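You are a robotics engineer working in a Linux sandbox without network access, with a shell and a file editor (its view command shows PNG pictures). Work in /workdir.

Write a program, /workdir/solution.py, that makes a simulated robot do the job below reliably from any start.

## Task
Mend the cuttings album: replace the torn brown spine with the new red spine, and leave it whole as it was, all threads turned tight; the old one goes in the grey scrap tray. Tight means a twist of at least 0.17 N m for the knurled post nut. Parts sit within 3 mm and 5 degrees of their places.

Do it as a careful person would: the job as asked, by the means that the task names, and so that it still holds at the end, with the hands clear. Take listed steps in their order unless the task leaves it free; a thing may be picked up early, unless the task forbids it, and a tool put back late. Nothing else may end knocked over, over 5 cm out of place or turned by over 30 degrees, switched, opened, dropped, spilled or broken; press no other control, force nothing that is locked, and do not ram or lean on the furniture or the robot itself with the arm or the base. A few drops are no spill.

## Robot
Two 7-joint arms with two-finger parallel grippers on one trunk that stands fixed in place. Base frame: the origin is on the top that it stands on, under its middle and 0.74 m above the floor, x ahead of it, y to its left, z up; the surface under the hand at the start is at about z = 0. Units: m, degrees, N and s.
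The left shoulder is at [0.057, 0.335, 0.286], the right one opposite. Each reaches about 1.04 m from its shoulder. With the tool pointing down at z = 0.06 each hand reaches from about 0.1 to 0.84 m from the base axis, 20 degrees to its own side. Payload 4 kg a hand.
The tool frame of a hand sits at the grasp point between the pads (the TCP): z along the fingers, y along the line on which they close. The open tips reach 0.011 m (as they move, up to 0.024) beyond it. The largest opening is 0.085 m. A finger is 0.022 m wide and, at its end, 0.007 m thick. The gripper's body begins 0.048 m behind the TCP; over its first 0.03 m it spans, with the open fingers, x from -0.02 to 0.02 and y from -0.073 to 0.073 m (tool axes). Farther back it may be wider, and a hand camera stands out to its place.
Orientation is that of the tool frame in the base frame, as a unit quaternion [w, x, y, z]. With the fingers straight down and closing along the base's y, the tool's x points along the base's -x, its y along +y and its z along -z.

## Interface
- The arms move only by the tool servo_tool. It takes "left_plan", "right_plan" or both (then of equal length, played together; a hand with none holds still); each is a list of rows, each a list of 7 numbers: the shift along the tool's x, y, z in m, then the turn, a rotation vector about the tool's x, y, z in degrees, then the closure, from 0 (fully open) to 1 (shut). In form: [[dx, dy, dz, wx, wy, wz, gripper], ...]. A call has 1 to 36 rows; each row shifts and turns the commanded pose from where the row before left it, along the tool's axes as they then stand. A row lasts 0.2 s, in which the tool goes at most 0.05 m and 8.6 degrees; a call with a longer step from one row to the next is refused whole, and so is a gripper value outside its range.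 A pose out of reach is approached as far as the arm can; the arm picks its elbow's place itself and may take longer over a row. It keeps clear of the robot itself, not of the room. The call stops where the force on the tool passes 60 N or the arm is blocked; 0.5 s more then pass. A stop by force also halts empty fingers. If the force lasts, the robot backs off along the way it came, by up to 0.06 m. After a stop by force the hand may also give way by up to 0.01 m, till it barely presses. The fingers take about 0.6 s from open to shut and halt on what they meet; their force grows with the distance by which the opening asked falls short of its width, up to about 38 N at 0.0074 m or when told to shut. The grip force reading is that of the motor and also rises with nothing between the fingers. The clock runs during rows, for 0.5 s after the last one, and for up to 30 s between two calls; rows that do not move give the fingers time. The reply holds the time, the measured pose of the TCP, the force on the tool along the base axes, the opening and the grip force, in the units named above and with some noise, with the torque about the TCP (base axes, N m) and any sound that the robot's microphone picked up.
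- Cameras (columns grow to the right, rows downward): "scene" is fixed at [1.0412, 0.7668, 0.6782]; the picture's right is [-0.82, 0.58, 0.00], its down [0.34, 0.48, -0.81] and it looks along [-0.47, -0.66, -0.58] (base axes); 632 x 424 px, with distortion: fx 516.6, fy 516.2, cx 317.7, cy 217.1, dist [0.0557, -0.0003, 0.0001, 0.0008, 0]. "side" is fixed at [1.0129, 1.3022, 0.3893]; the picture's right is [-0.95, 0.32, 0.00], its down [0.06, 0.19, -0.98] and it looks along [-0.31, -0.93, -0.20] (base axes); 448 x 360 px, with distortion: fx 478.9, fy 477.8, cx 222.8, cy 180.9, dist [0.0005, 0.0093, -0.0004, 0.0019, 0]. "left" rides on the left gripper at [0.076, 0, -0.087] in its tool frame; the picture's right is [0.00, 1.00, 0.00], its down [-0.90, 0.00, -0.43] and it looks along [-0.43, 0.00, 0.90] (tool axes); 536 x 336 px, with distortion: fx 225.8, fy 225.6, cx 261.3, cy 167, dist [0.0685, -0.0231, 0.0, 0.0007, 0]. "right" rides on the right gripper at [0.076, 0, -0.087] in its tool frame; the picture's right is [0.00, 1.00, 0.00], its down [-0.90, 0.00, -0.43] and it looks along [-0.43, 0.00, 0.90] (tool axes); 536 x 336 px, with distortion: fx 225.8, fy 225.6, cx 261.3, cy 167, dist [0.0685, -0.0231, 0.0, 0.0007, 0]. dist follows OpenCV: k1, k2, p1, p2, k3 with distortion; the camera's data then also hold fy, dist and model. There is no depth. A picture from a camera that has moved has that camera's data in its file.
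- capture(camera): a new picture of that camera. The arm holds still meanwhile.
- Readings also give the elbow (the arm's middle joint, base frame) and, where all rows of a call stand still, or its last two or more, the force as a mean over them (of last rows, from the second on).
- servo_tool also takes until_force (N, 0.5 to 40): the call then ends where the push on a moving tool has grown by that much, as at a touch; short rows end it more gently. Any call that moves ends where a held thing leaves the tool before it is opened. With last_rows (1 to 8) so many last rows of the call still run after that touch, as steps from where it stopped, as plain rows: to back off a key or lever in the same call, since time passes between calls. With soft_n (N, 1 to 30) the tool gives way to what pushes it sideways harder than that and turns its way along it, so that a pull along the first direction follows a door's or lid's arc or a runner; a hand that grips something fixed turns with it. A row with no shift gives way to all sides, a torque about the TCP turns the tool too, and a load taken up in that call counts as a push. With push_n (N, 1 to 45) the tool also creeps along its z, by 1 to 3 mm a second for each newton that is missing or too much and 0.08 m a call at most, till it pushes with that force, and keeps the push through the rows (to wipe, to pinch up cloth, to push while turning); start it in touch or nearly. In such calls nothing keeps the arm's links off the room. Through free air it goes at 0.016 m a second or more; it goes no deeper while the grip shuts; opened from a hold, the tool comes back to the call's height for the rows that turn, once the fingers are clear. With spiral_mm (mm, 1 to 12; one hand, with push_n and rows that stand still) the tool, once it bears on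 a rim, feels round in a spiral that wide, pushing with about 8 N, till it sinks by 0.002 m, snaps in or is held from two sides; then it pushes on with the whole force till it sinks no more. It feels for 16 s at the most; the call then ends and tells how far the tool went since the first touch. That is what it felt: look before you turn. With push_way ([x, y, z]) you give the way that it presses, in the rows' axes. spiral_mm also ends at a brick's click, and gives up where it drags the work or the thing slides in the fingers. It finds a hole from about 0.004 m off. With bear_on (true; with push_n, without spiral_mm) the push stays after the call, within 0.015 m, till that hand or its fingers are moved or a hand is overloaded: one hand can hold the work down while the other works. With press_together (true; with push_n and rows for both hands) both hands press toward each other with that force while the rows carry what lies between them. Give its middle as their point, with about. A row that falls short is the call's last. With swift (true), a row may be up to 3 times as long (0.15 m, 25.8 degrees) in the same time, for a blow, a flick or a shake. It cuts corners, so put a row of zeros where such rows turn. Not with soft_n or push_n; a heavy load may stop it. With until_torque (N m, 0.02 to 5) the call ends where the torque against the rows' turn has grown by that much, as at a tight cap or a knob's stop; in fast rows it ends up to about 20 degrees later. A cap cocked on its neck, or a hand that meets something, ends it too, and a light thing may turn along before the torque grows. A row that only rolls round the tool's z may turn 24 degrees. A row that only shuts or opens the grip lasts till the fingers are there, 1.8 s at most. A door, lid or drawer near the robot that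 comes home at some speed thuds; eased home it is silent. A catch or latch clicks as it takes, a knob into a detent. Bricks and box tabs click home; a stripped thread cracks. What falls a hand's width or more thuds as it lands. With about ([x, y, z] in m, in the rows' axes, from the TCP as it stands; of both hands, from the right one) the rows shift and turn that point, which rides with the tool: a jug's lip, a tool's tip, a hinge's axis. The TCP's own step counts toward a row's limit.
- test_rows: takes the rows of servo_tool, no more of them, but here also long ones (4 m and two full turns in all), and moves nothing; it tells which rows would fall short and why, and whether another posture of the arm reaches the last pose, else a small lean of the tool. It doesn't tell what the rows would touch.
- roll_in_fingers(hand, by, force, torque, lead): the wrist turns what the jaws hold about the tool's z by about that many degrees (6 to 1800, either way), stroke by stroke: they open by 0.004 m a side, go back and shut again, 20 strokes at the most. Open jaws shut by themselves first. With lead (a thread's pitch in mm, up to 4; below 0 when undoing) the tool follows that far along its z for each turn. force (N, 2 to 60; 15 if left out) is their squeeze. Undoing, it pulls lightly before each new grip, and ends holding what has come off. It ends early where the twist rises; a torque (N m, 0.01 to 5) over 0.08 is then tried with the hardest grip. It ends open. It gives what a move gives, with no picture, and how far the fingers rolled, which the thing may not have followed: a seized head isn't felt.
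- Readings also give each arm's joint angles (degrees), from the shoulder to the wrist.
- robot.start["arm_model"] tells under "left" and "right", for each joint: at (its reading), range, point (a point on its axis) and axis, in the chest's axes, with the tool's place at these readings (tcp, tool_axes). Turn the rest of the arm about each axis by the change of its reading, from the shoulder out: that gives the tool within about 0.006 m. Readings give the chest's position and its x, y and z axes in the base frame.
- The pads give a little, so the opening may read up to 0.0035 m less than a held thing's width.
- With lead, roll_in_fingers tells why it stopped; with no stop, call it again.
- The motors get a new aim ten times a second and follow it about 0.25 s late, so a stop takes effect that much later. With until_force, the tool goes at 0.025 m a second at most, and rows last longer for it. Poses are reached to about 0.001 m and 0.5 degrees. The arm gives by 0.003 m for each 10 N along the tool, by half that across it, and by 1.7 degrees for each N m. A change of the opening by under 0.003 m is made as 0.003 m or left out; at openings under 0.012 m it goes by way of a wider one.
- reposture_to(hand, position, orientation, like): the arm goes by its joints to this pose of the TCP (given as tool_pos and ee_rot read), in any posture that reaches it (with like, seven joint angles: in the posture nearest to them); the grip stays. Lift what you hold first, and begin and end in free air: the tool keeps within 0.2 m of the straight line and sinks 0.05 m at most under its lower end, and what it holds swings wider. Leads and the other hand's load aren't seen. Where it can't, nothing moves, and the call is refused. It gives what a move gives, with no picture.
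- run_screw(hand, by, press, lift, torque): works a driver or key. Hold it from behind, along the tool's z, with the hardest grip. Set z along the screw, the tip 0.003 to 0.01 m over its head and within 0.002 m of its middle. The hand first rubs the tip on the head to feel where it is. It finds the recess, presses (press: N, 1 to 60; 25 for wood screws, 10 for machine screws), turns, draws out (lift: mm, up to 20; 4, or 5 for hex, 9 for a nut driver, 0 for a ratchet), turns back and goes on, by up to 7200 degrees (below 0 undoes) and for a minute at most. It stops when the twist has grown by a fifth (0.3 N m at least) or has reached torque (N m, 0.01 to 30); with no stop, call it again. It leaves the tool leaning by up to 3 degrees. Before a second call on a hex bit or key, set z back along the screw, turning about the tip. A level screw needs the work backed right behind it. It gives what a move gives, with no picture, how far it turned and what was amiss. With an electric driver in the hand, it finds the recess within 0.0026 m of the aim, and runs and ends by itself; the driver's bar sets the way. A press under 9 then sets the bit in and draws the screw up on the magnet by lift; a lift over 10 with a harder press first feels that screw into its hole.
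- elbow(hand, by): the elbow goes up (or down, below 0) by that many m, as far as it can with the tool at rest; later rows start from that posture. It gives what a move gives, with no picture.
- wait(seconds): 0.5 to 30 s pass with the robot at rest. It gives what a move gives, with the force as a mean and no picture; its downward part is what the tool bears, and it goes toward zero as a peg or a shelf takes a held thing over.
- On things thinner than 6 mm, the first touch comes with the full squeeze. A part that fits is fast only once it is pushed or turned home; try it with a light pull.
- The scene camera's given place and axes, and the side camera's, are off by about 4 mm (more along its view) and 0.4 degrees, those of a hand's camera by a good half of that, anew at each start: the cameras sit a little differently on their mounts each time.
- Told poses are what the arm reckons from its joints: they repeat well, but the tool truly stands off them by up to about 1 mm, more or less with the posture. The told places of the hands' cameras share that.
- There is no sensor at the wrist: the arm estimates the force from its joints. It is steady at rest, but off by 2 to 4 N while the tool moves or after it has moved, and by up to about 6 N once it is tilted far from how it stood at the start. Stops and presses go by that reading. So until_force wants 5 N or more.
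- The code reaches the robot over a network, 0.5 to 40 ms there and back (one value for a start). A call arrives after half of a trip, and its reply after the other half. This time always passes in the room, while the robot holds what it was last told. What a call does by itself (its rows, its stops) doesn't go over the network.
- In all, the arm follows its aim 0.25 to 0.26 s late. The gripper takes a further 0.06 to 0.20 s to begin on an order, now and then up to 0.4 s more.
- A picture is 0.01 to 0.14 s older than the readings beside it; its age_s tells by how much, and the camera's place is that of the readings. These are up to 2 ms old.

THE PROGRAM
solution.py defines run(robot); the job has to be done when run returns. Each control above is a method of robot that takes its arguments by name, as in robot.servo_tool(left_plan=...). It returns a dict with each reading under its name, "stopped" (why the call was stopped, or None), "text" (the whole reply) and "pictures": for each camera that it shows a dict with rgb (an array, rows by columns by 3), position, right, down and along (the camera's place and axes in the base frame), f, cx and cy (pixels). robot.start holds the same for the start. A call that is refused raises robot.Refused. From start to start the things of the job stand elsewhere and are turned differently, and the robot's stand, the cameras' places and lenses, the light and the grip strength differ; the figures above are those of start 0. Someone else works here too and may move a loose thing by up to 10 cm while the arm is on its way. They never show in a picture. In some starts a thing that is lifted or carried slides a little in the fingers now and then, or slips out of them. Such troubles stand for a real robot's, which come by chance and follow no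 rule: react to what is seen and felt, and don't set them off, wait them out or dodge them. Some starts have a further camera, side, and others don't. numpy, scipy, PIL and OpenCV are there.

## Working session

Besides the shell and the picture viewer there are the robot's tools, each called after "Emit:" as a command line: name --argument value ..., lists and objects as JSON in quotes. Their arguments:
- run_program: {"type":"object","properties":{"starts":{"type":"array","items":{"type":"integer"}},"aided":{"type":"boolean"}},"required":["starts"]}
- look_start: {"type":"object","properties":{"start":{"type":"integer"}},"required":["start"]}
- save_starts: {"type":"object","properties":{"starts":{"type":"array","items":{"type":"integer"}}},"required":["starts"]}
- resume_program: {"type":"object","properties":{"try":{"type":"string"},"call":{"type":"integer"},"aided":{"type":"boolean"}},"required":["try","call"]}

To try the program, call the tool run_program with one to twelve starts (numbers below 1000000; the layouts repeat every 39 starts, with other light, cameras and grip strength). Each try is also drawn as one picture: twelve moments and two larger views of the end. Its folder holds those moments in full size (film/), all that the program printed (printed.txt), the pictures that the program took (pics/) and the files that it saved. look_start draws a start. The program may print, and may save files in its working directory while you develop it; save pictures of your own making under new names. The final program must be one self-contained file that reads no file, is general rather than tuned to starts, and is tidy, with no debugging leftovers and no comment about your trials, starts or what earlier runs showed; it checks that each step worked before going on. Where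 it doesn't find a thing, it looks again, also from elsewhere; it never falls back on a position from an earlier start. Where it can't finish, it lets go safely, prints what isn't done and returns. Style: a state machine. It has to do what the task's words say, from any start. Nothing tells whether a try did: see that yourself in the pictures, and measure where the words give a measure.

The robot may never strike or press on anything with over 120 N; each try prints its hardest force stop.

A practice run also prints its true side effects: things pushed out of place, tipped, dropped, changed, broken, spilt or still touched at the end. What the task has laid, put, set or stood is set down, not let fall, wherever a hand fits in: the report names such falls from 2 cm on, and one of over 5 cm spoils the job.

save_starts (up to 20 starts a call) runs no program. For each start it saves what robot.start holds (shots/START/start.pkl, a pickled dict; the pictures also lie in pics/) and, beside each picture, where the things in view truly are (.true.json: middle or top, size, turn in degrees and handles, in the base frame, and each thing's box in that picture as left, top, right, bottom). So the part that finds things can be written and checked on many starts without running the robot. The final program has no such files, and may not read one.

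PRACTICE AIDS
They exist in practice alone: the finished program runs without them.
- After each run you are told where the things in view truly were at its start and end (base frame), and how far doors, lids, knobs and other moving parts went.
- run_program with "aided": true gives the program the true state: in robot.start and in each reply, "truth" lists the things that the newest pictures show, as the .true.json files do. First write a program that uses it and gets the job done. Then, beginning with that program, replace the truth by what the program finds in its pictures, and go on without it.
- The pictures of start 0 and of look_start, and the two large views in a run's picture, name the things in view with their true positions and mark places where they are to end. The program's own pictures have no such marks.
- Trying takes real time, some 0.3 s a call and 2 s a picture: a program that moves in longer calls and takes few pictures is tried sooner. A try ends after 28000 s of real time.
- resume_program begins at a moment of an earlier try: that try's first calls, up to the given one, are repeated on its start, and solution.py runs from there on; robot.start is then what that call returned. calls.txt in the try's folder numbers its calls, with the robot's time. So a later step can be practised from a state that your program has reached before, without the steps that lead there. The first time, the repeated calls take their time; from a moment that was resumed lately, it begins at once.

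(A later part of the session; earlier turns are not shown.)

```bash
cd /workdir && wc -l src/*.py && cat src/a_geom.py src/b_arm.py src/c_view.py
```

```text
   81 src/a_geom.py
  226 src/b_arm.py
  102 src/c_view.py
  128 src/d_shape.py
  157 src/e_fit.py
  256 src/f_things.py
  312 src/g_hands.py
  178 src/h_job.py
 1440 total
"""Mend the cuttings album: swap the torn brown spine for the new red one."""
import collections
import enum
import itertools
import typing

import cv2
import numpy as np
from scipy.spatial.transform import Rotation

X, Y, Z = np.eye(3)


# ---------------------------------------------------------------- geometry

def turn(vector):
    """Rotation matrix of a rotation vector in degrees."""
    return cv2.Rodrigues(np.radians(np.asarray(vector, float)))[0]


def turn_of(matrix):
    """Rotation vector, in degrees, of a rotation matrix."""
    return Rotation.from_matrix(matrix).as_rotvec(degrees=True)


def frame(position=(0, 0, 0), rotation=np.eye(3)):
    pose = np.eye(4)
    pose[:3, :3], pose[:3, 3] = rotation, position
    return pose


def shift(x=0.0, y=0.0, z=0.0):
    return frame((x, y, z))


def spin(axis, degrees):
    return frame(rotation=turn(axis * degrees))


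def inverse(pose):
    return frame(-pose[:3, :3].T @ pose[:3, 3], pose[:3, :3].T)


def apply(pose, points):
    return np.asarray(points, float) @ pose[:3, :3].T + pose[:3, 3]


def heading(pose):
    return np.degrees(np.arctan2(pose[1, 0], pose[0, 0]))


def tilt(pose):
    return np.degrees(np.arccos(np.clip(pose[2, 2], -1, 1)))


def wrap(degrees):
    return (degrees + 180.0) % 360.0 - 180.0


def gap(a, b):
    """Distance in m and angle in degrees between two poses."""
    return np.linalg.norm(a[:3, 3] - b[:3, 3]), np.linalg.norm(turn_of(a[:3, :3].T @ b[:3, :3]))


def at_height(pose, z):
    return shift(z=z - pose[2, 3]) @ pose


def swivelled(pose, degrees):
    """The pose turned on the spot about the vertical."""
    return frame(pose[:3, 3], turn(degrees * Z) @ pose[:3, :3])


def unit(vector):
    return vector / np.linalg.norm(vector, axis=-1, keepdims=True)


class Trouble(Exception):
    """A step did not go as planned."""


# ---------------------------------------------------------------- arms

FULL_OPENING = 0.085
FINGERS_DOWN = frame(rotation=np.diag([-1.0, 1.0, -1.0]))
WRIST, CAMERA = np.array([0, 0, -0.3095]), np.array([0.076, 0, -0.087])
LONGEST, SHORTEST = 0.724, 0.27  # workable distances from shoulder to wrist
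HIGH = 0.33  # tool height that clears everything on the table
TIPPING = 0.23  # tool height at which a held spine can be swung end over end
IDLE = {"left": (0.36, 0.50, HIGH), "right": (0.30, -0.28, HIGH)}  # a wall stands close on the right


def tip_reach(opening):
    """How far the finger tips stand beyond the TCP at this opening."""
    return float(np.interp(opening, [0, .015, .025, .033, .044, .055, .07, .085],
                           [.0243, .0245, .0241, .0234, .0222, .0203, .0165, .0111]))


def plumb(tool):
    """The tool's pose with the fingers straight down."""
    return shift(*tool[:3, 3]) @ spin(Z, heading(tool) + 180) @ FINGERS_DOWN


def path_between(a, b, yaw, step):
    """Poses on the straight way from a to b, turning by yaw about the vertical."""
    bend = turn_of(a[:3, :3].T @ turn(-yaw * Z) @ b[:3, :3])
    way = b[:3, 3] - a[:3, 3]
    count = int(max(np.linalg.norm(way) / step, (abs(yaw) + np.linalg.norm(bend)) / 7.5)) + 1
    return [frame(a[:3, 3] + way * t, turn(yaw * t * Z) @ a[:3, :3] @ turn(bend * t))
            for t in np.arange(1, count + 1) / count]


class Arm:
    """One arm with its camera, moved by absolute poses of its tool."""

    def __init__(self, cell, side):
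        self.cell, self.side = cell, side
        start = cell.readings
        chest = frame(start["chest position"], np.array(start["chest axes"]).T)
        model = start["arm_model"][side]
        joints = apply(chest, model["point"])
        self.base_sense = np.sign(model["axis"][0][2])
        self.wrist_sense = np.sign(np.dot(model["axis"][6], model["tool_axes"][2]))
        self.shoulder = np.r_[joints[0, :2], joints[1, 2]]
        self.other_base = self.shoulder[:2] * [1, -1]
        view = View(start["pictures"][side])
        self.lever, self.wood = (view.told[:3, 3] - self.pose[:3, 3]) @ view.told[:3, :3], view.wood
        self.mount, self.asked, self.load = np.eye(4), FULL_OPENING, None

    def reading(self, name):
        return self.cell.readings[f"{self.side}_{name}"]

    @property
    def pose(self):
        w, x, y, z = self.reading("ee_rot")
        return frame(self.reading("tool_pos"), Rotation.from_quat([x, y, z, w]).as_matrix())

    @property
    def opening(self):
        return self.reading("grip_width")

    @property
    def holding(self):
        return self.load is not None and self.opening > max(self.load.hold.width - 0.006, self.load.hold.width / 2)

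    def look(self):
        view = View(self.cell.picture(self.side), self.mount, self.wood)
        view.told[:3, 3] = self.pose[:3, 3] + view.told[:3, :3] @ self.lever
        return view.hide(self.pose, finger_hulls(self.opening))

    def azimuth(self, pose):
        x, y, _ = apply(pose, WRIST) - self.shoulder
        return np.degrees(np.arctan2(y, x))

    def twist(self, pose):
        """The angle of the last joint with the tool at this pose and the elbow up."""
        return wrap(self.azimuth(pose) - heading(pose))

    def upright(self, position, twist):
        pose = shift(*position) @ FINGERS_DOWN
        return pose @ spin(Z, twist - self.twist(pose))

    def nearer(self, pose):
        """The pose, drawn in towards the shoulder as far as is needed to reach it."""
        way = apply(pose, WRIST) - self.shoulder
        return shift(*way[:2] * min(0.0, np.sqrt(LONGEST ** 2 - way[2] ** 2) / np.hypot(*way[:2]) - 1)) @ pose

    def strain(self, pose):
        """How awkward a pose is: nothing where it is easy, tens where it is out of reach."""
        way, twist = apply(pose, WRIST) - self.shoulder, abs(self.twist(pose))
        stretch, inward = np.linalg.norm(way), -pose[:2, 2] @ unit(way[:2])
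        hand = apply(pose, [0 * Z, CAMERA, WRIST])[:, :2]
        excess = [40 * (stretch - 0.70), 2000 * (stretch - LONGEST), 40 * (0.32 - stretch), 2000 * (SHORTEST - stretch),
                  (twist - 120) / 20, twist - 155, 60 * (inward - 0.35),
                  *60 * (0.17 - np.linalg.norm(hand - self.other_base, axis=1)),
                  *60 * (0.12 - np.linalg.norm(hand, axis=1))]
        return np.maximum(excess, 0).sum()

    def play(self, poses, **options):
        """Run through poses. Only a guarded move may end early; returns whether it did."""
        for first in range(0, len(poses), 36):
            leg, rows = [self.pose, *poses[first:first + 36]], []
            for a, b in zip(leg, leg[1:]):
                change = inverse(a) @ b
                rows.append([*change[:3, 3], *turn_of(change[:3, :3]), 1 - self.asked / FULL_OPENING])
            stopped = self.cell.call("servo_tool", **{f"{self.side}_plan": np.round(rows, 6).tolist()}, **options)["stopped"]
            if self.load and not self.holding:
                raise Trouble(f"the {self.load.name} slipped out of the fingers")
            if stopped and options:
                return True
            if stopped or gap(self.pose, leg[-1])[0] > 0.02:
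                raise Trouble(f"the {self.side} arm did not get through: {stopped or 'it fell short'}")
        return False

    def move(self, goal, step=0.04, **options):
        return self.play(path_between(self.pose, goal, wrap(heading(goal) - heading(self.pose)), step), **options)

    def settle(self, goal):
        """Move to a pose and correct until the readings agree with it."""
        for _ in range(4):
            distance, angle = gap(self.pose, goal)
            if distance < 0.0003 and angle < 0.12:
                return
            self.move(goal, 0.02)
        if gap(self.pose, goal)[0] > 0.003:
            raise Trouble(f"the {self.side} arm does not reach")

    def feel(self, goal, force=6.0):
        """Move gently until something resists; returns how far above the goal the tool stands."""
        self.move(goal, 0.002, until_force=force)
        return self.pose[2, 3] - goal[2, 3]

    @property
    def wound(self):
        """The present twist, counted on beyond half a turn."""
        joint = self.wrist_sense * self.reading("joint angles")[6]
        return joint + wrap(self.twist(self.pose) - joint)

    def raise_elbow(self):
        """Turning the tool swings the elbow out to the side; bring it back over the arm's line."""
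        line = unit(apply(self.pose, WRIST) - self.shoulder)
        side, elbow = unit(np.cross(Z, line)), self.reading("elbow") - self.shoulder
        if abs(elbow @ side) > max(0.04, 0.3 * elbow @ np.cross(line, side)) and abs(self.wound) < 165:
            self.cell.call("elbow", hand=self.side, by=0.3)

    def swing(self, goal):
        """Move through free air, turning the way round that the wrist allows."""
        distance, angle = gap(self.pose, goal)
        if distance > 0.001 or angle > 0.5:
            yaw = wrap(self.azimuth(goal) - self.azimuth(self.pose)) + self.wound - self.twist(goal)
            poses = [self.nearer(pose) for pose in path_between(self.pose, goal, yaw, 0.035)]
            for leg in np.array_split(poses, int(abs(yaw) / 42) + 1):
                self.play(leg)
                self.raise_elbow()

    def travel(self, goal, level=0.0):
        """Up, across and down; a steeply leaning tool goes across upright and higher."""
        steep = max(tilt(pose @ FINGERS_DOWN) for pose in (self.pose, goal)) > 38 and gap(self.pose, goal)[1] > 20
        level = max(level, self.pose[2, 3], goal[2, 3], steep * TIPPING)
        first, last = (self.nearer(at_height(pose, level)) for pose in (self.pose, goal))
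        if level > self.pose[2, 3] + 0.002:
            self.move(first)
        if steep:
            self.swing(self.nearer(plumb(first)))
            self.cross(self.nearer(plumb(last)))
        self.cross(last)
        self.swing(goal)

    def cross(self, last):
        """Go across at one height, round the other arm's base and with most of the turn left to the end."""
        first = self.pose
        if abs(self.wound) > 150:
            first = swivelled(first, self.wound - np.clip(self.wound, -140, 140))
            self.swing(first)
        start, way = first[:2, 3], last[:2, 3] - first[:2, 3]
        if np.linalg.norm(way) > 0.15:
            via = start + np.clip((self.other_base - start) @ way / (way @ way), 0.3, 0.7) * way - self.other_base
            detour = max(1.0, 0.19 / np.linalg.norm(via))
            if detour > 1 or abs(wrap(heading(last) - heading(first))) > 30 or self.strain(last) > 1 or self.strain(first) > 1:
                via = shift(*self.other_base + via * detour - start) @ first
                self.swing(swivelled(via, self.azimuth(via) - self.azimuth(first)))
        self.swing(last)

    def grip(self, opening):
        if abs(opening - self.asked) > 0.001:
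            self.asked = np.clip(opening, 0, FULL_OPENING)
            self.play([self.pose])

    def roll(self, degrees, **options):
        """Turn what is between the fingers; returns how far they rolled and why they stopped."""
        reply = self.cell.call("roll_in_fingers", hand=self.side, by=degrees, **options)
        self.asked = self.opening
        return reply["fingers rolled"], reply["stopped"] or ""

    def face_forward(self):
        """An arm that reaches backwards over its shoulder soon runs out of turn; put it the usual way round."""
        if abs(wrap(self.base_sense * self.reading("joint angles")[0] - self.azimuth(self.pose))) < 65:
            return
        self.move(at_height(self.pose, HIGH))
        goal = self.upright(self.pose[:3, 3], np.clip(self.wound, -120, 120))
        joints = [self.base_sense * self.azimuth(goal), 20, 0, 90, 0, 70, self.wrist_sense * self.twist(goal)]
        self.cell.call("reposture_to", hand=self.side, position=goal[:3, 3].tolist(), like=np.round(joints).tolist(),
                       orientation=np.roll(Rotation.from_matrix(goal[:3, :3]).as_quat(), 1).tolist())

    def park(self):
        self.travel(self.upright(IDLE[self.side], np.clip(self.wound, -120, 120)))


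class Cell:
    """The robot with its latest readings."""

    def __init__(self, robot):
        self.robot, self.readings = robot, dict(robot.start)
        self.arms = [Arm(self, side) for side in ("left", "right")]

    def call(self, name, **arguments):
        try:
            reply = getattr(self.robot, name)(**arguments)
        except self.robot.Refused as refusal:
            raise Trouble(f"{name} was refused: {refusal}") from refusal
        self.readings.update({key: value for key, value in reply.items() if key.startswith(("left_", "right_", "clock"))})
        return reply

    def picture(self, camera):
        return self.call("capture", camera=camera)["pictures"][camera]


# ---------------------------------------------------------------- pictures

def ramp(value, zero, one):
    return np.clip((value - zero) / (one - zero), 0, 1)


def tones(rgb):
    """Each pixel's warmth, yellowness and brightness, on logarithmic scales."""
    red, green, blue = np.moveaxis(np.log(cv2.GaussianBlur(rgb, (0, 0), 0.7) + 8), -1, 0)
    return np.array([red - green, green - blue, green])


def wood_tone(rgb):
    """The tones of the table's wood, in a picture that shows plenty of it."""
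    warm, yellow, level = all_tones = tones(rgb)
    wood = (warm > 0.06) & (warm < 0.4) & (yellow > 0.1) & (yellow < 0.65) & (level > 4.3) & (rgb[..., 0] < 250)
    if wood.mean() < 0.03:
        return np.array([0.2, 0.33, 5.0])
    wood &= np.abs(warm - np.percentile(warm[wood], 70)) < 0.07  # paper in warm light is less warm than this
    wood &= level >= np.percentile(level[wood], 40)
    return np.median(all_tones[:, wood], 1) - [0.01, 0.02, 0]


def materials(rgb, wood):
    """How well each pixel fits each material, judged against the tones of the table's wood."""
    warm, yellow, level = tones(rgb) - wood[:, None, None]
    colourless = ramp(warm, -0.03, -0.08) * ramp(warm, -0.34, -0.27)
    glare = ramp(rgb[..., 0], 244, 252)  # with red clipped, only the yellowness tells brass from paper
    maps = {
        "green": ramp(warm, -0.22, -0.32) * ramp(yellow, -0.2, -0.05),
        "pale": np.maximum(colourless * ramp(yellow, 0.2, 0.05) * ramp(level, -1.2, -0.8), glare * ramp(yellow, -0.11, -0.17)),
        "grey": np.maximum(colourless * ramp(yellow, -0.1, -0.2) * ramp(level, 0.0, -0.3), ramp(level, -1.7, -2.1)),
        "brass": np.maximum(ramp(warm - 0.33 * yellow, -0.025, -0.07) * ramp(warm, -0.14, -0.08) * ramp(yellow, -0.1, 0.0)
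                            * ramp(level, -1.7, -1.3), glare * ramp(warm, -0.03, -0.08) * ramp(yellow, -0.1, -0.04)),
        "brown": ramp(warm - 0.2 * yellow, 0.04, 0.08) * ramp(warm - yellow, 0.35, 0.2) * ramp(level, -1.9, -1.5),
        "red": ramp(warm - yellow, 0.3, 0.5) * ramp(warm, 0.1, 0.25),
    }
    maps["cover"] = np.maximum(maps["green"], ramp(level, -0.6, -0.9) * ramp(warm, 0.0, -0.08))
    return {name: value.astype(np.float32) for name, value in maps.items()}


def finger_hulls(opening):
    """Corner points of the two fingers, their links and the palm, in the tool frame."""
    half, tip = opening / 2, tip_reach(opening)
    pad = [(half, tip), (half + 0.008, tip), (half, tip - 0.04), (half + 0.012, tip - 0.04)]
    link = [(half, tip - 0.038), (half + 0.013, tip - 0.034), (half + 0.036, tip - 0.05), (0.07, -0.065),
            (min(half, 0.024), -0.065)]
    palm = list(itertools.product((0, 0.03), (-0.056, -0.065)))
    return [[(x, side * y, z) for y, z in outline for x in (-width, width)]
            for outline, width in ((pad, 0.0115), (link, 0.015), (palm, 0.02)) for side in (1, -1)]


class View:
    """One picture with its camera; mount corrects the camera's told place, and wood its colour cast."""

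    def __init__(self, picture, mount=np.eye(4), wood=None):
        self.rgb = np.asarray(picture["rgb"], np.float32)
        axes = np.c_[picture["right"], picture["down"], picture["along"]]
        self.told, self.mount = frame(picture["position"], turn(turn_of(axes))), mount
        self.focal = np.array([picture["f"], picture.get("fy", picture["f"])])
        self.centre = np.array([picture["cx"], picture["cy"]]) - 0.5
        self.dist = np.asarray(picture.get("dist", np.zeros(5)), float)
        self.size = np.array(self.rgb.shape[1::-1])
        self.hidden = np.zeros(self.rgb.shape[:2], np.uint8)
        self.wood = wood_tone(self.rgb) if wood is None else wood
        self.materials = materials(self.rgb, self.wood)

    @property
    def pose(self):
        return self.told @ self.mount

    def hide(self, pose, hulls):
        for hull in hulls:
            outline = cv2.convexHull(self.project(apply(pose, hull)).round().astype(np.int32))
            cv2.fillConvexPoly(self.hidden, outline, 1)
            cv2.polylines(self.hidden, [outline], True, 1, 5)
        return self

    def project(self, points):
        """Pixels of base-frame points; those behind the camera land far outside."""
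        local = apply(inverse(self.pose), points)
        depth = np.maximum(local[..., 2], 1e-3)
        x, y = local[..., 0] / depth, local[..., 1] / depth
        r2 = np.minimum(x * x + y * y, 2.5)
        k1, k2, p1, p2, k3 = self.dist
        scale = 1 + r2 * (k1 + r2 * (k2 + r2 * k3))
        bent = np.stack([x * scale + 2 * p1 * x * y + p2 * (r2 + 2 * x * x),
                         y * scale + 2 * p2 * x * y + p1 * (r2 + 2 * y * y)], -1)
        return np.where(local[..., 2:] > 0.005, bent * self.focal + self.centre, -1e4)

    def shows(self, pixels, border=2):
        inside = np.all((pixels >= border) & (pixels <= self.size - 1 - border), -1)
        column, row = np.moveaxis(np.clip(pixels, 0, self.size - 1).round().astype(int), -1, 0)
        return inside & (self.hidden[row, column] == 0)

    def sample(self, pixels, material=None):
        """Colours, or the fit to a material, at a two-dimensional array of pixels."""
        grid = np.clip(pixels, -10, 2000).astype(np.float32)
        return cv2.remap(self.materials[material] if material else self.rgb, grid[..., 0], grid[..., 1],
                         cv2.INTER_LINEAR, borderMode=cv2.BORDER_REPLICATE)
```

```bash
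cd /workdir && cat src/d_shape.py src/e_fit.py
```

```text
# ---------------------------------------------------------------- shapes

POST_X, POST_TOP, COVER_TOP = 0.075, 0.060, 0.032


class Hold(typing.NamedTuple):
    """What the fingers take of a part that lies one way up.

    top is the middle of its top, with z upwards; height is how high the whole part then stands.
    """

    top: np.ndarray
    width: float
    depth: float
    height: float

    def grasp(self, flip=0, lean=0, along=0.0, roll=0.0):
        """The tool's pose in the part's frame, the finger tips just short of the full depth."""
        depth = self.depth - 0.001 - 0.011 * np.sin(np.radians(abs(lean)))
        span = (self.width + depth * np.sin(np.radians(roll))) / np.cos(np.radians(roll))
        return (self.top @ shift(y=self.width / 2) @ spin(X, roll) @ shift(0, -span / 2, -depth) @ spin(Z, flip)
                @ shift(along) @ spin(Y, lean) @ shift(z=tip_reach(span)) @ FINGERS_DOWN)


class Shape:
    """Points on the edges of a thing, and the boxes that it fills, in its own frame.

    x runs along the spine and y towards the album's fore-edge. The origin of a part is on its top face
    between the holes; that of the album and the tray is on the table. blur is how many pixels an edge may be off.
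    """

    def __init__(self, material, length, width, middle=0.0, thickness=0.0, height=None, blur=1):
        self.material, self.length, self.width, self.middle = material, length, width, middle
        self.thickness, self.height, self.blur = thickness, height or thickness, blur
        self.centre = np.array([0, middle, -self.height / 2])
        self.holds = [Hold(shift(y=middle), width, thickness, self.height)]
        self.points, self.tangents, self.outward = (np.zeros((0, 3)) for _ in range(3))
        self.faces, self.inside, self.kinds, self.boxes = np.zeros((0, 2, 3)), np.zeros(0, "U8"), np.zeros(0, "U8"), []

    def add(self, points, tangents, outward, faces=(0, 0), material=None, kind="side"):
        """Edge points. With two faces an edge counts on the outline only, without them wherever it shows."""
        def each(value):
            return np.broadcast_to(value, np.shape(points))
        self.points = np.r_[self.points, points]
        self.tangents = np.r_[self.tangents, each(tangents)]
        self.outward = np.r_[self.outward, each(outward)]
        self.faces = np.r_[self.faces, np.stack([each(face) for face in faces], 1)]
        self.inside = np.r_[self.inside, [material or self.material] * len(points)]
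        self.kinds = np.r_[self.kinds, [kind] * len(points)]
        return self

    def line(self, a, b, outward, spacing=0.003, **options):
        a, b = np.array(a, float), np.array(b, float)
        count = int(np.ceil(np.linalg.norm(b - a) / spacing))
        return self.add(a + np.outer((np.arange(count) + 0.5) / count, b - a), unit(b - a), outward, **options)

    def prism(self, section, length):
        """The outline of a (y, z) section, given counter-clockwise, drawn out along x."""
        section = np.c_[np.zeros(len(section)), section]
        for before, corner, after in zip(np.roll(section, 1, 0), section, np.roll(section, -1, 0)):
            first, second = unit(np.cross(corner - before, X)), unit(np.cross(after - corner, X))
            if np.cross(first, second)[0] > 0:
                self.line(corner - X * length / 2, corner + X * length / 2, first + second, faces=(first, second))
            for end in (X, -X):
                self.line(corner + end * length / 2, after + end * length / 2, second + end, 0.002,
                          faces=(second, end), kind="across")
        return self

    def slab(self, length, y, z):
        self.boxes.append(((-length / 2, y[0], z[0]), (length / 2, y[1], z[1])))
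        return self.prism([(y[0], z[0]), (y[1], z[0]), (y[1], z[1]), (y[0], z[1])], length)

    def ring(self, centre, radius, count, face=None):
        """The rim of a face, or without one the rim of a hole."""
        angles = np.linspace(0, 2 * np.pi, count, endpoint=False)
        radial = np.c_[np.cos(angles), np.sin(angles), np.zeros(count)]
        points, tangents = centre + radius * radial, np.cross(Z, radial)
        if face is None:
            return self.add(points, tangents, -radial, kind="hole")
        return self.add(points, tangents, radial + face, faces=(radial, face))

    def post_holes(self):
        for x, z in itertools.product((POST_X, -POST_X), (0, -self.thickness)):
            self.ring(np.array([x, 0, z]), 0.0036, 20)
        return self

    def patch(self, x, y, z, material):
        for end, sign in zip((0, 1), (-1, 1)):
            self.line((x[0], y[end], z), (x[1], y[end], z), sign * Y, 0.002, material=material)
            self.line((x[end], y[0], z), (x[end], y[1], z), sign * X, 0.002, material=material, kind="across")
        return self


def flat_part(material, length, width, thickness):
    return Shape(material, length, width, 0, thickness).slab(length, (-width / 2, width / 2), (-thickness, 0)).post_holes()


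def spine_part(material):
    shape = Shape(material, 0.24, 0.044, -0.002, 0.008, 0.034).post_holes()
    shape.prism([(-0.024, -0.034), (-0.020, -0.034), (-0.020, -0.008), (0.020, -0.008), (0.020, 0), (-0.024, 0)], 0.24)
    shape.boxes = [((-0.12, -0.024, -0.008), (0.12, 0.020, 0)), ((-0.12, -0.024, -0.034), (0.12, -0.020, 0))]
    # Lying on its back it is taken by its wall, and lying on its wall by its flange.
    shape.holds += [Hold(shift(0, -0.022, -0.034) @ spin(X, 180), 0.004, 0.024, 0.034),
                    Hold(shift(0, 0.020, -0.004) @ spin(X, -90), 0.008, 0.024, 0.044)]
    if material == "red":
        for x, side in itertools.product((0.053, -0.053), (1, -1)):
            shape.line((x + side * 0.0013, -0.021, 0), (x + side * 0.0013, 0.017, 0), -side * X, 0.002, kind="across")
    return shape


def album_block():
    """Two boards with the leaves between them, and the label."""
    shape = Shape("cover", 0.24, 0.13, 0.086).patch((-0.0503, 0.0503), (0.0607, 0.1112), COVER_TOP, "pale")
    for board in ((0.001, 0.003), (0.029, 0.0312)):
        shape.slab(0.2397, (-0.019, 0.1508), board)
    shape.boxes.append(((-0.118, -0.019, 0), (0.118, 0.149, 0.03)))
    return shape


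ALBUM = album_block()
TRAY = Shape("grey", 0.29, 0.095, blur=3).slab(0.287, (-0.046, 0.046), (0.003, 0.03))
NUT = Shape("brass", 0.025, 0.025, 0, 0.01).ring(-0.0013 * Z, 0.0121, 48, Z).ring(-0.0092 * Z, 0.0121, 48, -Z)
NUT.ring(0, 0.0034, 20).boxes.append(((-0.011, -0.011, -0.01), (0.011, 0.011, 0)))
BAR = flat_part("brass", 0.21, 0.018, 0.008)
STRIP = flat_part("pale", 0.22, 0.026, 0.006)
BROWN_SPINE, RED_SPINE = spine_part("brown"), spine_part("red")


# ---------------------------------------------------------------- measuring

def behind(points, eye, shape, pose):
    """Which points the boxes of a shape hide from the eye."""
    start, ends = apply(inverse(pose), eye), apply(inverse(pose), points)
    hidden = np.zeros(len(points), bool)
    for low, high in shape.boxes:
        cuts = (np.array([low, high])[:, None] + [[[2e-4]], [[-2e-4]]] - start) / (ends - start + 1e-12)
        enter, leave = cuts.min(0).max(1), cuts.max(0).min(1)
        hidden |= (enter < leave) & (enter < 1) & (leave > 0)
    return hidden


class Trace:
    """The edges of a shape that a view should show, and how strongly it shows one beside each."""

    def __init__(self, view, shape, pose, reach, others=()):
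        eye, rotation = view.pose[:3, 3], pose[:3, :3]
        points = apply(pose, shape.points)
        facing = np.einsum("nfk,nk->nf", shape.faces @ rotation.T, eye - points)
        keep = (facing.prod(1) <= 0) & view.shows(view.project(points), 4)
        for other, where in [(shape, pose), *others]:
            keep[keep] = ~behind(points[keep], eye, other, where)
        self.points, self.kinds = points[keep], shape.kinds[keep]
        self.pixels = view.project(self.points)
        slopes = np.stack([view.project(self.points + 1e-4 * axis) - self.pixels for axis in np.eye(3)], -1) / 1e-4
        along, out = (np.einsum("nik,nk->ni", slopes, way[keep] @ rotation.T) for way in (shape.tangents, shape.outward))
        self.normals = unit(along[:, ::-1] * [1, -1] + 1e-9)
        self.normals *= np.where((self.normals * out).sum(1) < 0, -1, 1)[:, None]
        self.gradient = np.einsum("ni,nik->nk", self.normals, slopes)
        self.offsets = np.arange(-2 * reach, 2 * reach + 1) / 2
        self.strength = self.profile(view, shape.inside[keep]) if keep.any() else np.zeros((0, len(self.offsets)))

    def profile(self, view, inside):
        steps = np.arange(2 * self.offsets[0] - 4, 2 * self.offsets[-1] + 5) / 2
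        grid = self.pixels[:, None] + steps[:, None] * self.normals[:, None]
        aside = (self.normals[:, ::-1] * [1, -1])[:, None]
        colour = sum(view.sample(grid + side * aside) for side in (-1, 0, 1)) / 3
        inner, outer = colour[:, 2:-6], colour[:, 6:-2]
        self.contrast = np.linalg.norm(outer - inner, axis=-1)
        fit = np.zeros(grid.shape[:2])
        for material in set(inside):
            fit[inside == material] = view.sample(grid[inside == material], material)
        relative = self.contrast / (0.5 * np.linalg.norm(outer + inner, axis=-1) + 60)
        gate = (0.1 + 0.9 * fit[:, :-8]) * (1 - 0.5 * fit[:, 8:]) * view.shows(grid[:, 4:-4])
        return np.tanh(relative / 0.2) * gate

    def nearest(self):
        """Offset in pixels and strength of the likeliest edge beside each point."""
        left, middle, right = self.contrast[:, :-2], self.contrast[:, 1:-1], self.contrast[:, 2:]
        score = self.strength[:, 1:-1] * (middle >= left) * (middle > right)
        best = np.argmax(score * np.exp(-(self.offsets[1:-1] / self.offsets[-1]) ** 2), 1)
        left, middle, right, score = (value[np.arange(len(best)), best] for value in (left, middle, right, score))
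        fraction = 0.25 * (right - left) / np.maximum(2 * middle - left - right, 1e-6)
        return self.offsets[best + 1] + np.clip(fraction, -0.25, 0.25), score


def support(views, shape, pose, others=()):
    """The share of the shape's edges that the views bear out; sides, cross edges and holes count alike."""
    traces = [Trace(view, shape, pose, shape.blur, others) for view in views]
    found = np.concatenate([ramp(trace.strength[:, 1:-1].max(1), 0.1, 0.4) for trace in traces])
    kinds = np.concatenate([trace.kinds for trace in traces])
    groups = [found[kinds == kind] for kind in set(shape.kinds)]
    weights = [min(1.0, len(group) / 15) for group in groups]
    return sum(weight * group.mean() for weight, group in zip(weights, groups) if weight) / max(sum(weights), 1.5)


def nudge(change):
    return frame(change[:3], turn(np.degrees(change[3:6])))


def in_radians(spread):
    return np.r_[spread[:3], np.radians(spread[3:])]


def fit_edges(views, shape, guess, spread, reaches, others=(), mount_spread=None):
    """The pose near a guess at which the shape's edges lie on those in the views.

    spread is the doubt about the guess: m along, then degrees about, the shape's axes.
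    With mount_spread the views' common camera mount is corrected too.
    """
    doubt = np.r_[in_radians(spread), in_radians(mount_spread or [0] * 6)]
    state, pose, mount = np.zeros(12), guess, views[0].mount
    for reach in reaches:
        rows, misses, weights = [], [], []
        for view in views:
            trace = Trace(view, shape, pose, reach, others)
            if len(trace.points):
                blocks = []
                for body, sign in ((pose, 1), (view.pose, -1)):
                    push = sign * trace.gradient @ body[:3, :3]
                    blocks += [push, np.cross(apply(inverse(body), trace.points), push)]
                miss, weight = trace.nearest()
                rows.append(np.hstack(blocks) * doubt)
                misses.append(miss)
                weights.append(weight)
        if not rows:
            break
        rows, misses, weights = np.vstack(rows), np.concatenate(misses), np.concatenate(weights)
        step = np.zeros(12)
        for scale in np.geomspace(reach, max(0.5, reach / 6), 6):
            weight = weights / (1 + ((misses - rows @ step) / scale) ** 2) ** 2 / max(1.0, scale) ** 2 / 2
            step = np.linalg.solve((rows.T * weight) @ rows + np.eye(12), (rows.T * weight) @ misses - state)
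        state += step
        pose = guess @ nudge(state[:6] * doubt[:6])
        if mount_spread:
            for view in views:
                view.mount = mount @ nudge(state[6:] * doubt[6:])
    return pose


def measure(views, shape, guess, spread, slide=0.0, others=(), reach=12):
    """Fit a shape near a guess, trying places up to slide along its length; returns the pose and its score."""
    pose = fit_edges(views, shape, guess, spread, [reach, reach * 2 // 3, 4], others)
    if slide:
        places = [pose @ shift(x) for x in sorted(np.arange(-slide, slide + 1e-6, 0.001), key=abs)]
        pose = max(places, key=lambda place: support(views, shape, place, others))
    pose = fit_edges(views, shape, pose, spread, [4, 3, 2, 2], others)
    return pose, support(views, shape, pose, others)


def patches(views, shape, material, height, middle, radius, count):
    """Level poses, best first, at which the shape's footprint stands out in its colour."""
    cell = max(shape.width / 14, radius / 150, 0.001)
    cell = min(cell, 0.005)
    half = int((radius + shape.length / 2) / cell) + 8
    steps = np.arange(-half, half + 1) * cell
    ground = np.stack([*np.meshgrid(middle[0] + steps, middle[1] + steps), np.full((len(steps),) * 2, height)], -1)
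    evidence = np.zeros((len(steps), len(steps), 2), np.float32)
    for view in views:
        pixels = view.project(ground)
        evidence += view.shows(pixels)[..., None] * np.dstack([view.sample(pixels, material), np.ones(pixels.shape[:2])])
    evidence /= np.maximum(evidence[..., 1:], 1)
    inner = (np.array([shape.length, shape.width]) / cell).astype(int) | 1
    outer = inner + 2 * max(3, int(min(0.4 * shape.width, 0.03) / cell))
    beyond = np.hypot(*np.meshgrid(steps, steps)) > radius
    found = []
    for yaw in np.arange(0, 180, 3.0) if shape.length > shape.width else [0.0]:
        turned = cv2.warpAffine(evidence, cv2.getRotationMatrix2D((half, half), yaw, 1), evidence.shape[:2])
        within, whole = (cv2.boxFilter(turned, -1, tuple(size.tolist()), normalize=False) for size in (inner, outer))
        around = whole - within
        score = (within[..., 0] / np.maximum(within[..., 1], 0.8 * inner.prod())
                 - 0.7 * around[..., 0] / np.maximum(around[..., 1], 0.3 * (outer.prod() - inner.prod())))
        score[beyond] = -1
        for _ in range(count):
            row, column = np.unravel_index(score.argmax(), score.shape)
            found.append((score[row, column], shift(*middle[:2], height) @ spin(Z, yaw) @ shift(steps[column], steps[row])))
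            cv2.rectangle(score, (column, row) - inner // 2, (column, row) + inner // 2, -1, -1)
    best = []
    for score, pose in sorted(found, key=lambda entry: -entry[0]):
        if score > 0.15 and len(best) < count and all(
                np.any(np.abs(apply(inverse(other), pose[:3, 3])[:2]) > np.array([shape.length, shape.width]) * 0.6)
                for other in best):
            best.append(pose)
    return best
```

```bash
cd /workdir && cat src/f_things.py
```

```text
# ---------------------------------------------------------------- things

GOOD_FIT = 0.6
CROSS = ((0, 0), (1, 0), (-1, 0), (0, 1), (0, -1))
ON_A_STAND, ON_ITS_EDGES = shift(0, 0.002, 0.041) @ spin(X, 8), shift(0, 0.011, 0.018) @ spin(X, -33)
SPINE_RESTS = [ON_A_STAND, ON_ITS_EDGES, shift(y=-0.002) @ spin(X, 180), shift(0, -0.017, 0.024) @ spin(X, 90)]


class Thing:
    """Something on the table. Its pose rides with its carrier: the album, an arm, or nothing.

    rests are the ways in which it may lie, seen from the middle of its footprint;
    seat and park are its place on the posts and its place while the album is apart.
    """

    def __init__(self, name, shape, rests=None, colour=None, top=None, seat=None, park=None):
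        self.name, self.shape, self.seat, self.park = name, shape, seat, park
        self.rests = rests or [shift(z=shape.height)]
        self.colour, self.top = colour or shape.material, top or shape.height
        self.carrier, self.local, self.where, self.hold = None, None, "unknown", shape.holds[0]

    @property
    def pose(self):
        return self.carrier.pose @ self.local if self.carrier else self.local

    @property
    def footprint(self):
        """The level pose on the table under the thing's middle."""
        return shift(*self.pose[:2, 3]) @ spin(Z, heading(self.pose)) @ shift(y=self.shape.middle)

    @property
    def overturned(self):
        return self.hold is not self.shape.holds[0]

    def grasp(self, flip, lean, along):
        """A spine that lies on its two long edges is too steep for the fingers to stand square to it."""
        slope = np.degrees(np.arcsin(np.clip(-(self.pose @ self.hold.top)[2, 1], -1, 1)))
        return self.hold.grasp(flip, lean, along, np.clip(slope - 15, 0, 20))

    def put(self, pose, carrier=None, where=None):
        self.carrier, self.local = carrier, inverse(carrier.pose) @ pose if carrier else pose
        self.where = where or self.where
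        if self.where != "hand":
            self.hold = max(self.shape.holds, key=lambda hold: (pose @ hold.top)[2, 2])

    def spread(self, along, across, up, lean, yaw):
        """The doubt about a pose, without the ways in which this thing cannot vary."""
        if self.shape is NUT:
            return [along, across, up, lean, lean, 0]
        if self.seat is None:
            return [along, across, 0.0005, 0, 0, yaw]
        return [along, across, up, lean, min(lean, 4), yaw]


class Eyes:
    """Keeps track of where the things are."""

    def __init__(self, cell):
        self.cell, self.arm, self.work_area = cell, None, None
        # Parts that lie on the cover shift the middle of what shows of it.
        rests = [shift(y=y - ALBUM.middle) for y in (0, 0.014, -0.014, 0.028, -0.028, 0.042)]
        self.album = Thing("album", ALBUM, rests, "green", COVER_TOP)
        self.tray = Thing("scrap tray", TRAY, [shift()], top=0.02)
        self.nuts = [Thing("post nut", NUT, seat=shift(side * POST_X, 0, 0.064), park=shift(side * 0.085, 0.096, 0.042))
                     for side in (1, -1)]
        self.bar = Thing("clamp bar", BAR, seat=shift(z=0.054), park=shift(0, 0.131, 0.040))
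        self.strip = Thing("packing strip", STRIP, seat=shift(z=0.046), park=shift(0, 0.062, 0.038))
        # A spine is parked the wrong way round, its flange on the tops of the posts and its wall on the cover.
        perch = shift(0.02, 0, POST_TOP) @ spin(Z, 180) @ spin(X, 4) @ shift(0, -0.007, 0.008)
        self.old, self.new = (Thing(name, shape, SPINE_RESTS, top=0.028, seat=shift(z=0.040), park=perch)
                              for name, shape in (("brown spine", BROWN_SPINE), ("red spine", RED_SPINE)))
        self.parts = [*self.nuts, self.bar, self.strip, self.old, self.new]
        for part in self.parts[:-1]:
            part.carrier, part.local, part.where = self.album, part.seat, "seat"

    def use(self, arm):
        """Let one arm work, with the other out of its way."""
        if arm is not self.arm:
            next(other for other in self.cell.arms if other is not arm).park()
            self.arm = arm

    def others(self, thing):
        return [other for other in (self.album, *self.parts) if other is not thing and other.where not in ("unknown", "lost")]

    def fit(self, thing, views, guess, spread, slide=0.0, reach=12):
        others = [(other.shape, guess @ other.local if other.carrier is thing else other.pose) for other in self.others(thing)]
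        return measure(views, thing.shape, guess, thing.spread(*spread), slide * (thing.shape is not NUT), others, reach)

    def best_fit(self, thing, views, guesses, *doubt, enough=0.9):
        """Fit from one guess after another until one scores enough; returns the best pose, or None."""
        twins = [other.pose for other in self.others(thing) if other.shape is thing.shape]
        best, best_score = None, GOOD_FIT
        for guess in guesses:
            pose, score = self.fit(thing, views, guess, *doubt)
            if score > best_score and all(gap(pose, twin)[0] > 0.015 for twin in twins):
                best, best_score = pose, score
            if best_score > enough:
                break
        return best

    def over_album(self, pose):
        x, y, _ = apply(inverse(self.album.pose), pose[:3, 3])
        return abs(x) < 0.125 and -0.03 < y < 0.155

    def note(self, thing, pose):
        """Record a thing's measured pose, if there is one, and what lying there means."""
        if pose is None:
            return False
        if thing.seat is None:
            thing.put(at_height(pose, 0), None, "loose")
            return True
        seat, is_nut = self.album.pose @ thing.seat, thing.shape is NUT
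        x, y, z = apply(inverse(seat), pose[:3, 3])
        if np.hypot(x, y) < (0.004 if is_nut else 0.006) and -0.005 < z < (0.01 if is_nut else 0.004):
            thing.put(seat, self.album, "tight" if thing.where == "tight" else "seat")
        elif self.over_album(pose) and pose[2, 3] > COVER_TOP:
            thing.put(pose, self.album, "park" if gap(self.album.pose @ thing.park, pose)[0] < 0.006 else "loose")
        else:
            ends = apply(inverse(self.tray.pose) @ pose, thing.shape.centre + np.outer([0.5, -0.5], X * thing.shape.length))
            thing.put(pose, None, "tray" if np.all(np.abs(ends) < (0.148, 0.038, 0.033)) else "loose")
        return True

    def track(self, thing, views):
        """Measure a lying thing where it is thought to be; returns whether it is there."""
        doubt = (0.003, 0.003, 0.001, 2, 1.5) if thing.where in ("loose", "tray") else (0.003, 0.003, 0.0005, 0, 1.5)
        guesses = [thing.pose @ shift(0.005 * x, 0.005 * y) for x, y in CROSS]
        slide = 0.008 * (thing is not self.album)
        return self.note(thing, self.best_fit(thing, views, guesses, doubt, slide, 9, enough=0.8))

    def track_held(self, part, view):
        """Measure how a part sits in the fingers, where it may have slid or tipped; returns whether it shows."""
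        moves = [shift(), shift(z=-0.005), shift(z=0.005)]
        if part.shape is not NUT:
            moves += [spin(Y, pitch) for pitch in (3, -3, 7, -7, 14, -14)]
        if part is self.new and tilt(part.pose) < 10:
            moves.insert(1, shift(y=2 * part.shape.middle) @ spin(Z, 180))
        doubt = (0.004, 0.001, 0.003, 0 if part.shape is NUT else 6 if part.shape.height > 0.02 else 3, 0.7)
        pose = self.best_fit(part, [view], [part.pose @ move for move in moves], doubt, 0.012, 9)
        if pose is not None:
            part.put(pose, part.carrier)
        return pose is not None

    def guesses(self, thing, views, place):
        """Poses near a place at which to try the thing: on the posts, on the table, or wholly or half on something."""
        near = thing.seat is not None and gap(place, self.album.footprint)[0] < 0.25
        if thing is self.album:
            yield thing.pose
        elif near and thing.where != "unknown":
            seat = self.album.pose @ thing.seat
            yield from (seat, at_height(seat, POST_TOP + thing.shape.thickness), self.album.pose @ thing.park)
        floors = [(0.0, [0])] + [(height, [0]) for height in (COVER_TOP, 0.046, POST_TOP) if near]
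        if thing.seat is not None and thing.shape is not NUT:
            floors += [(COVER_TOP, [0])] * (not near) + [(COVER_TOP / 2, [9, -9])]
        for floor, slopes in floors:
            for spot in patches(views, thing.shape, thing.colour, floor + thing.top, place[:2, 3], 0.16, 2):
                away = wrap(heading(place) - heading(spot))
                turns = [away] if thing.shape is NUT else [0, 180] if thing.rests is SPINE_RESTS else [180 * round(away / 180)]
                if floor <= COVER_TOP or self.over_album(spot):
                    for yaw, slope, rest in itertools.product(turns, slopes, thing.rests):
                        yield at_height(spot, floor) @ spin(Z, yaw) @ spin(Y, slope) @ rest

    def identify(self, thing, views, place):
        """Find a thing in close views of a place, however it lies; returns whether it is there."""
        pose = self.best_fit(thing, views, self.guesses(thing, views, place), (0.01, 0.008, 0.008, 12, 4), 0.024)
        return self.note(thing, pose)

    def examine(self, thing, place, heights=(0.20, 0.14)):
        """Look at a place across and then along the thing; returns whether the thing is there."""
        def viewpoint(arm, height, yaws):
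            poses = [at_height(place, height) @ spin(Z, yaw) @ FINGERS_DOWN @ shift(x) for yaw in yaws for x in (0.01, -0.03)]
            return min(poses, key=lambda pose: arm.strain(arm.nearer(pose)))

        self.use(min(self.cell.arms, key=lambda arm: arm.strain(viewpoint(arm, 0.06, (0, 180))) + (arm is not self.arm)))
        views = []
        for height, yaws in zip(heights, ((90, -90), (0, 180))):
            self.arm.travel(self.arm.nearer(viewpoint(self.arm, height, yaws)))
            views.append(self.arm.look())
        return self.identify(thing, views, place)

    def overview(self):
        """Pictures from the fixed camera and from both hands as they stand."""
        return [View(self.cell.picture("scene")), *(arm.look() for arm in self.cell.arms)]

    def sightings(self, thing, views, near, radius):
        """Places near a pose that show the thing's colour and size and are safe to go to, likeliest first."""
        stands = [np.zeros(2), *(arm.shoulder[:2] for arm in self.cell.arms)]
        spots = patches(views, thing.shape, thing.colour, thing.top, near[:2, 3], radius, 4)
        return [at_height(spot, 0) @ spin(Z, 180 * round(wrap(heading(near) - heading(spot)) / 180)) for spot in spots
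                if np.linalg.norm(spot[:2, 3] - stands, axis=1).min() > 0.1
                and (self.work_area is None or np.linalg.norm(spot[:2, 3] - self.work_area) < 0.58)]

    def find(self, thing):
        """Look for a thing where it was last seen, then all round that place from higher up."""
        place = thing.footprint
        for _ in range(3):
            if not self.examine(thing, place):
                break
            if gap(place, thing.footprint)[0] < 0.05:
                return
            place = thing.footprint
        for arm in self.cell.arms:
            arm.park()
        for spot in self.sightings(thing, self.overview(), place, 0.35):
            if self.examine(thing, spot, (HIGH, HIGH)) and self.examine(thing, thing.footprint):
                return
        thing.where = "lost"
        raise Trouble(f"the {thing.name} is nowhere to be seen")

    def follow(self, thing, view):
        """Keep up with the album or the tray without moving a full hand; returns whether it was measured closely."""
        if self.track(thing, [view]) or self.identify(thing, [view], thing.footprint):
            return True
        spots = self.sightings(thing, self.overview(), thing.footprint, 0.15)
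        if not spots:
            raise Trouble(f"the {thing.name} is not where it was")
        thing.put(spots[0] @ thing.rests[0])
        return False

    def confirm(self, part):
        """Look at a part that was laid down; only seeing it elsewhere counts against the touch."""
        views, where = [self.arm.look()], part.where
        if part.carrier:
            self.track(self.album, views)
        if not self.track(part, views) or part.where != where:
            self.examine(part, part.footprint)
        if part.where != where:
            raise Trouble(f"the {part.name} is not where it was laid")

    def calibrate(self, arm):
        """Measure the album, and with it how this arm's camera sits, from four sides."""
        self.use(arm)
        middle = self.album.footprint[:2, 3]
        views, sense = [], np.copysign(1, arm.wound)
        for twist, height in ((115, 0.18), (40, 0.125), (-35, 0.17), (-110, 0.12)):
            arm.travel(arm.nearer(arm.upright((*middle, height), twist * sense)))
            views.append(arm.look())
        fits = [(0.0, None, None)]
        for spot in patches(views, ALBUM, "green", COVER_TOP, middle, 0.16, 1):
            for yaw in (0, 180):
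                self.album.put(at_height(spot, 0) @ spin(Z, yaw) @ self.album.rests[0])
                others = [(other.shape, other.pose) for other in self.others(self.album)]
                for view in views:
                    view.mount = np.eye(4)
                self.album.put(fit_edges(views, ALBUM, self.album.pose, [0.01, 0.01, 0, 0, 0, 3], [12, 12, 8, 4, 3, 2, 2],
                                         others, [0.003, 0.003, 0.004, 0.3, 0.3, 0.3]))
                worst = min(support([view], ALBUM, self.album.pose, others) for view in views)
                bar = self.fit(self.bar, views, self.bar.pose, (0.002, 0.002, 0.001, 0, 0.5), reach=6)[1]
                fits.append((min(worst, bar + 0.25), self.album.pose, views[0].mount))
        score, pose, mount = max(fits, key=lambda fit: fit[0])
        if score:
            self.album.put(pose, where="loose")
        if score < GOOD_FIT:
            raise Trouble("the album does not show clearly")
        arm.mount = mount
```

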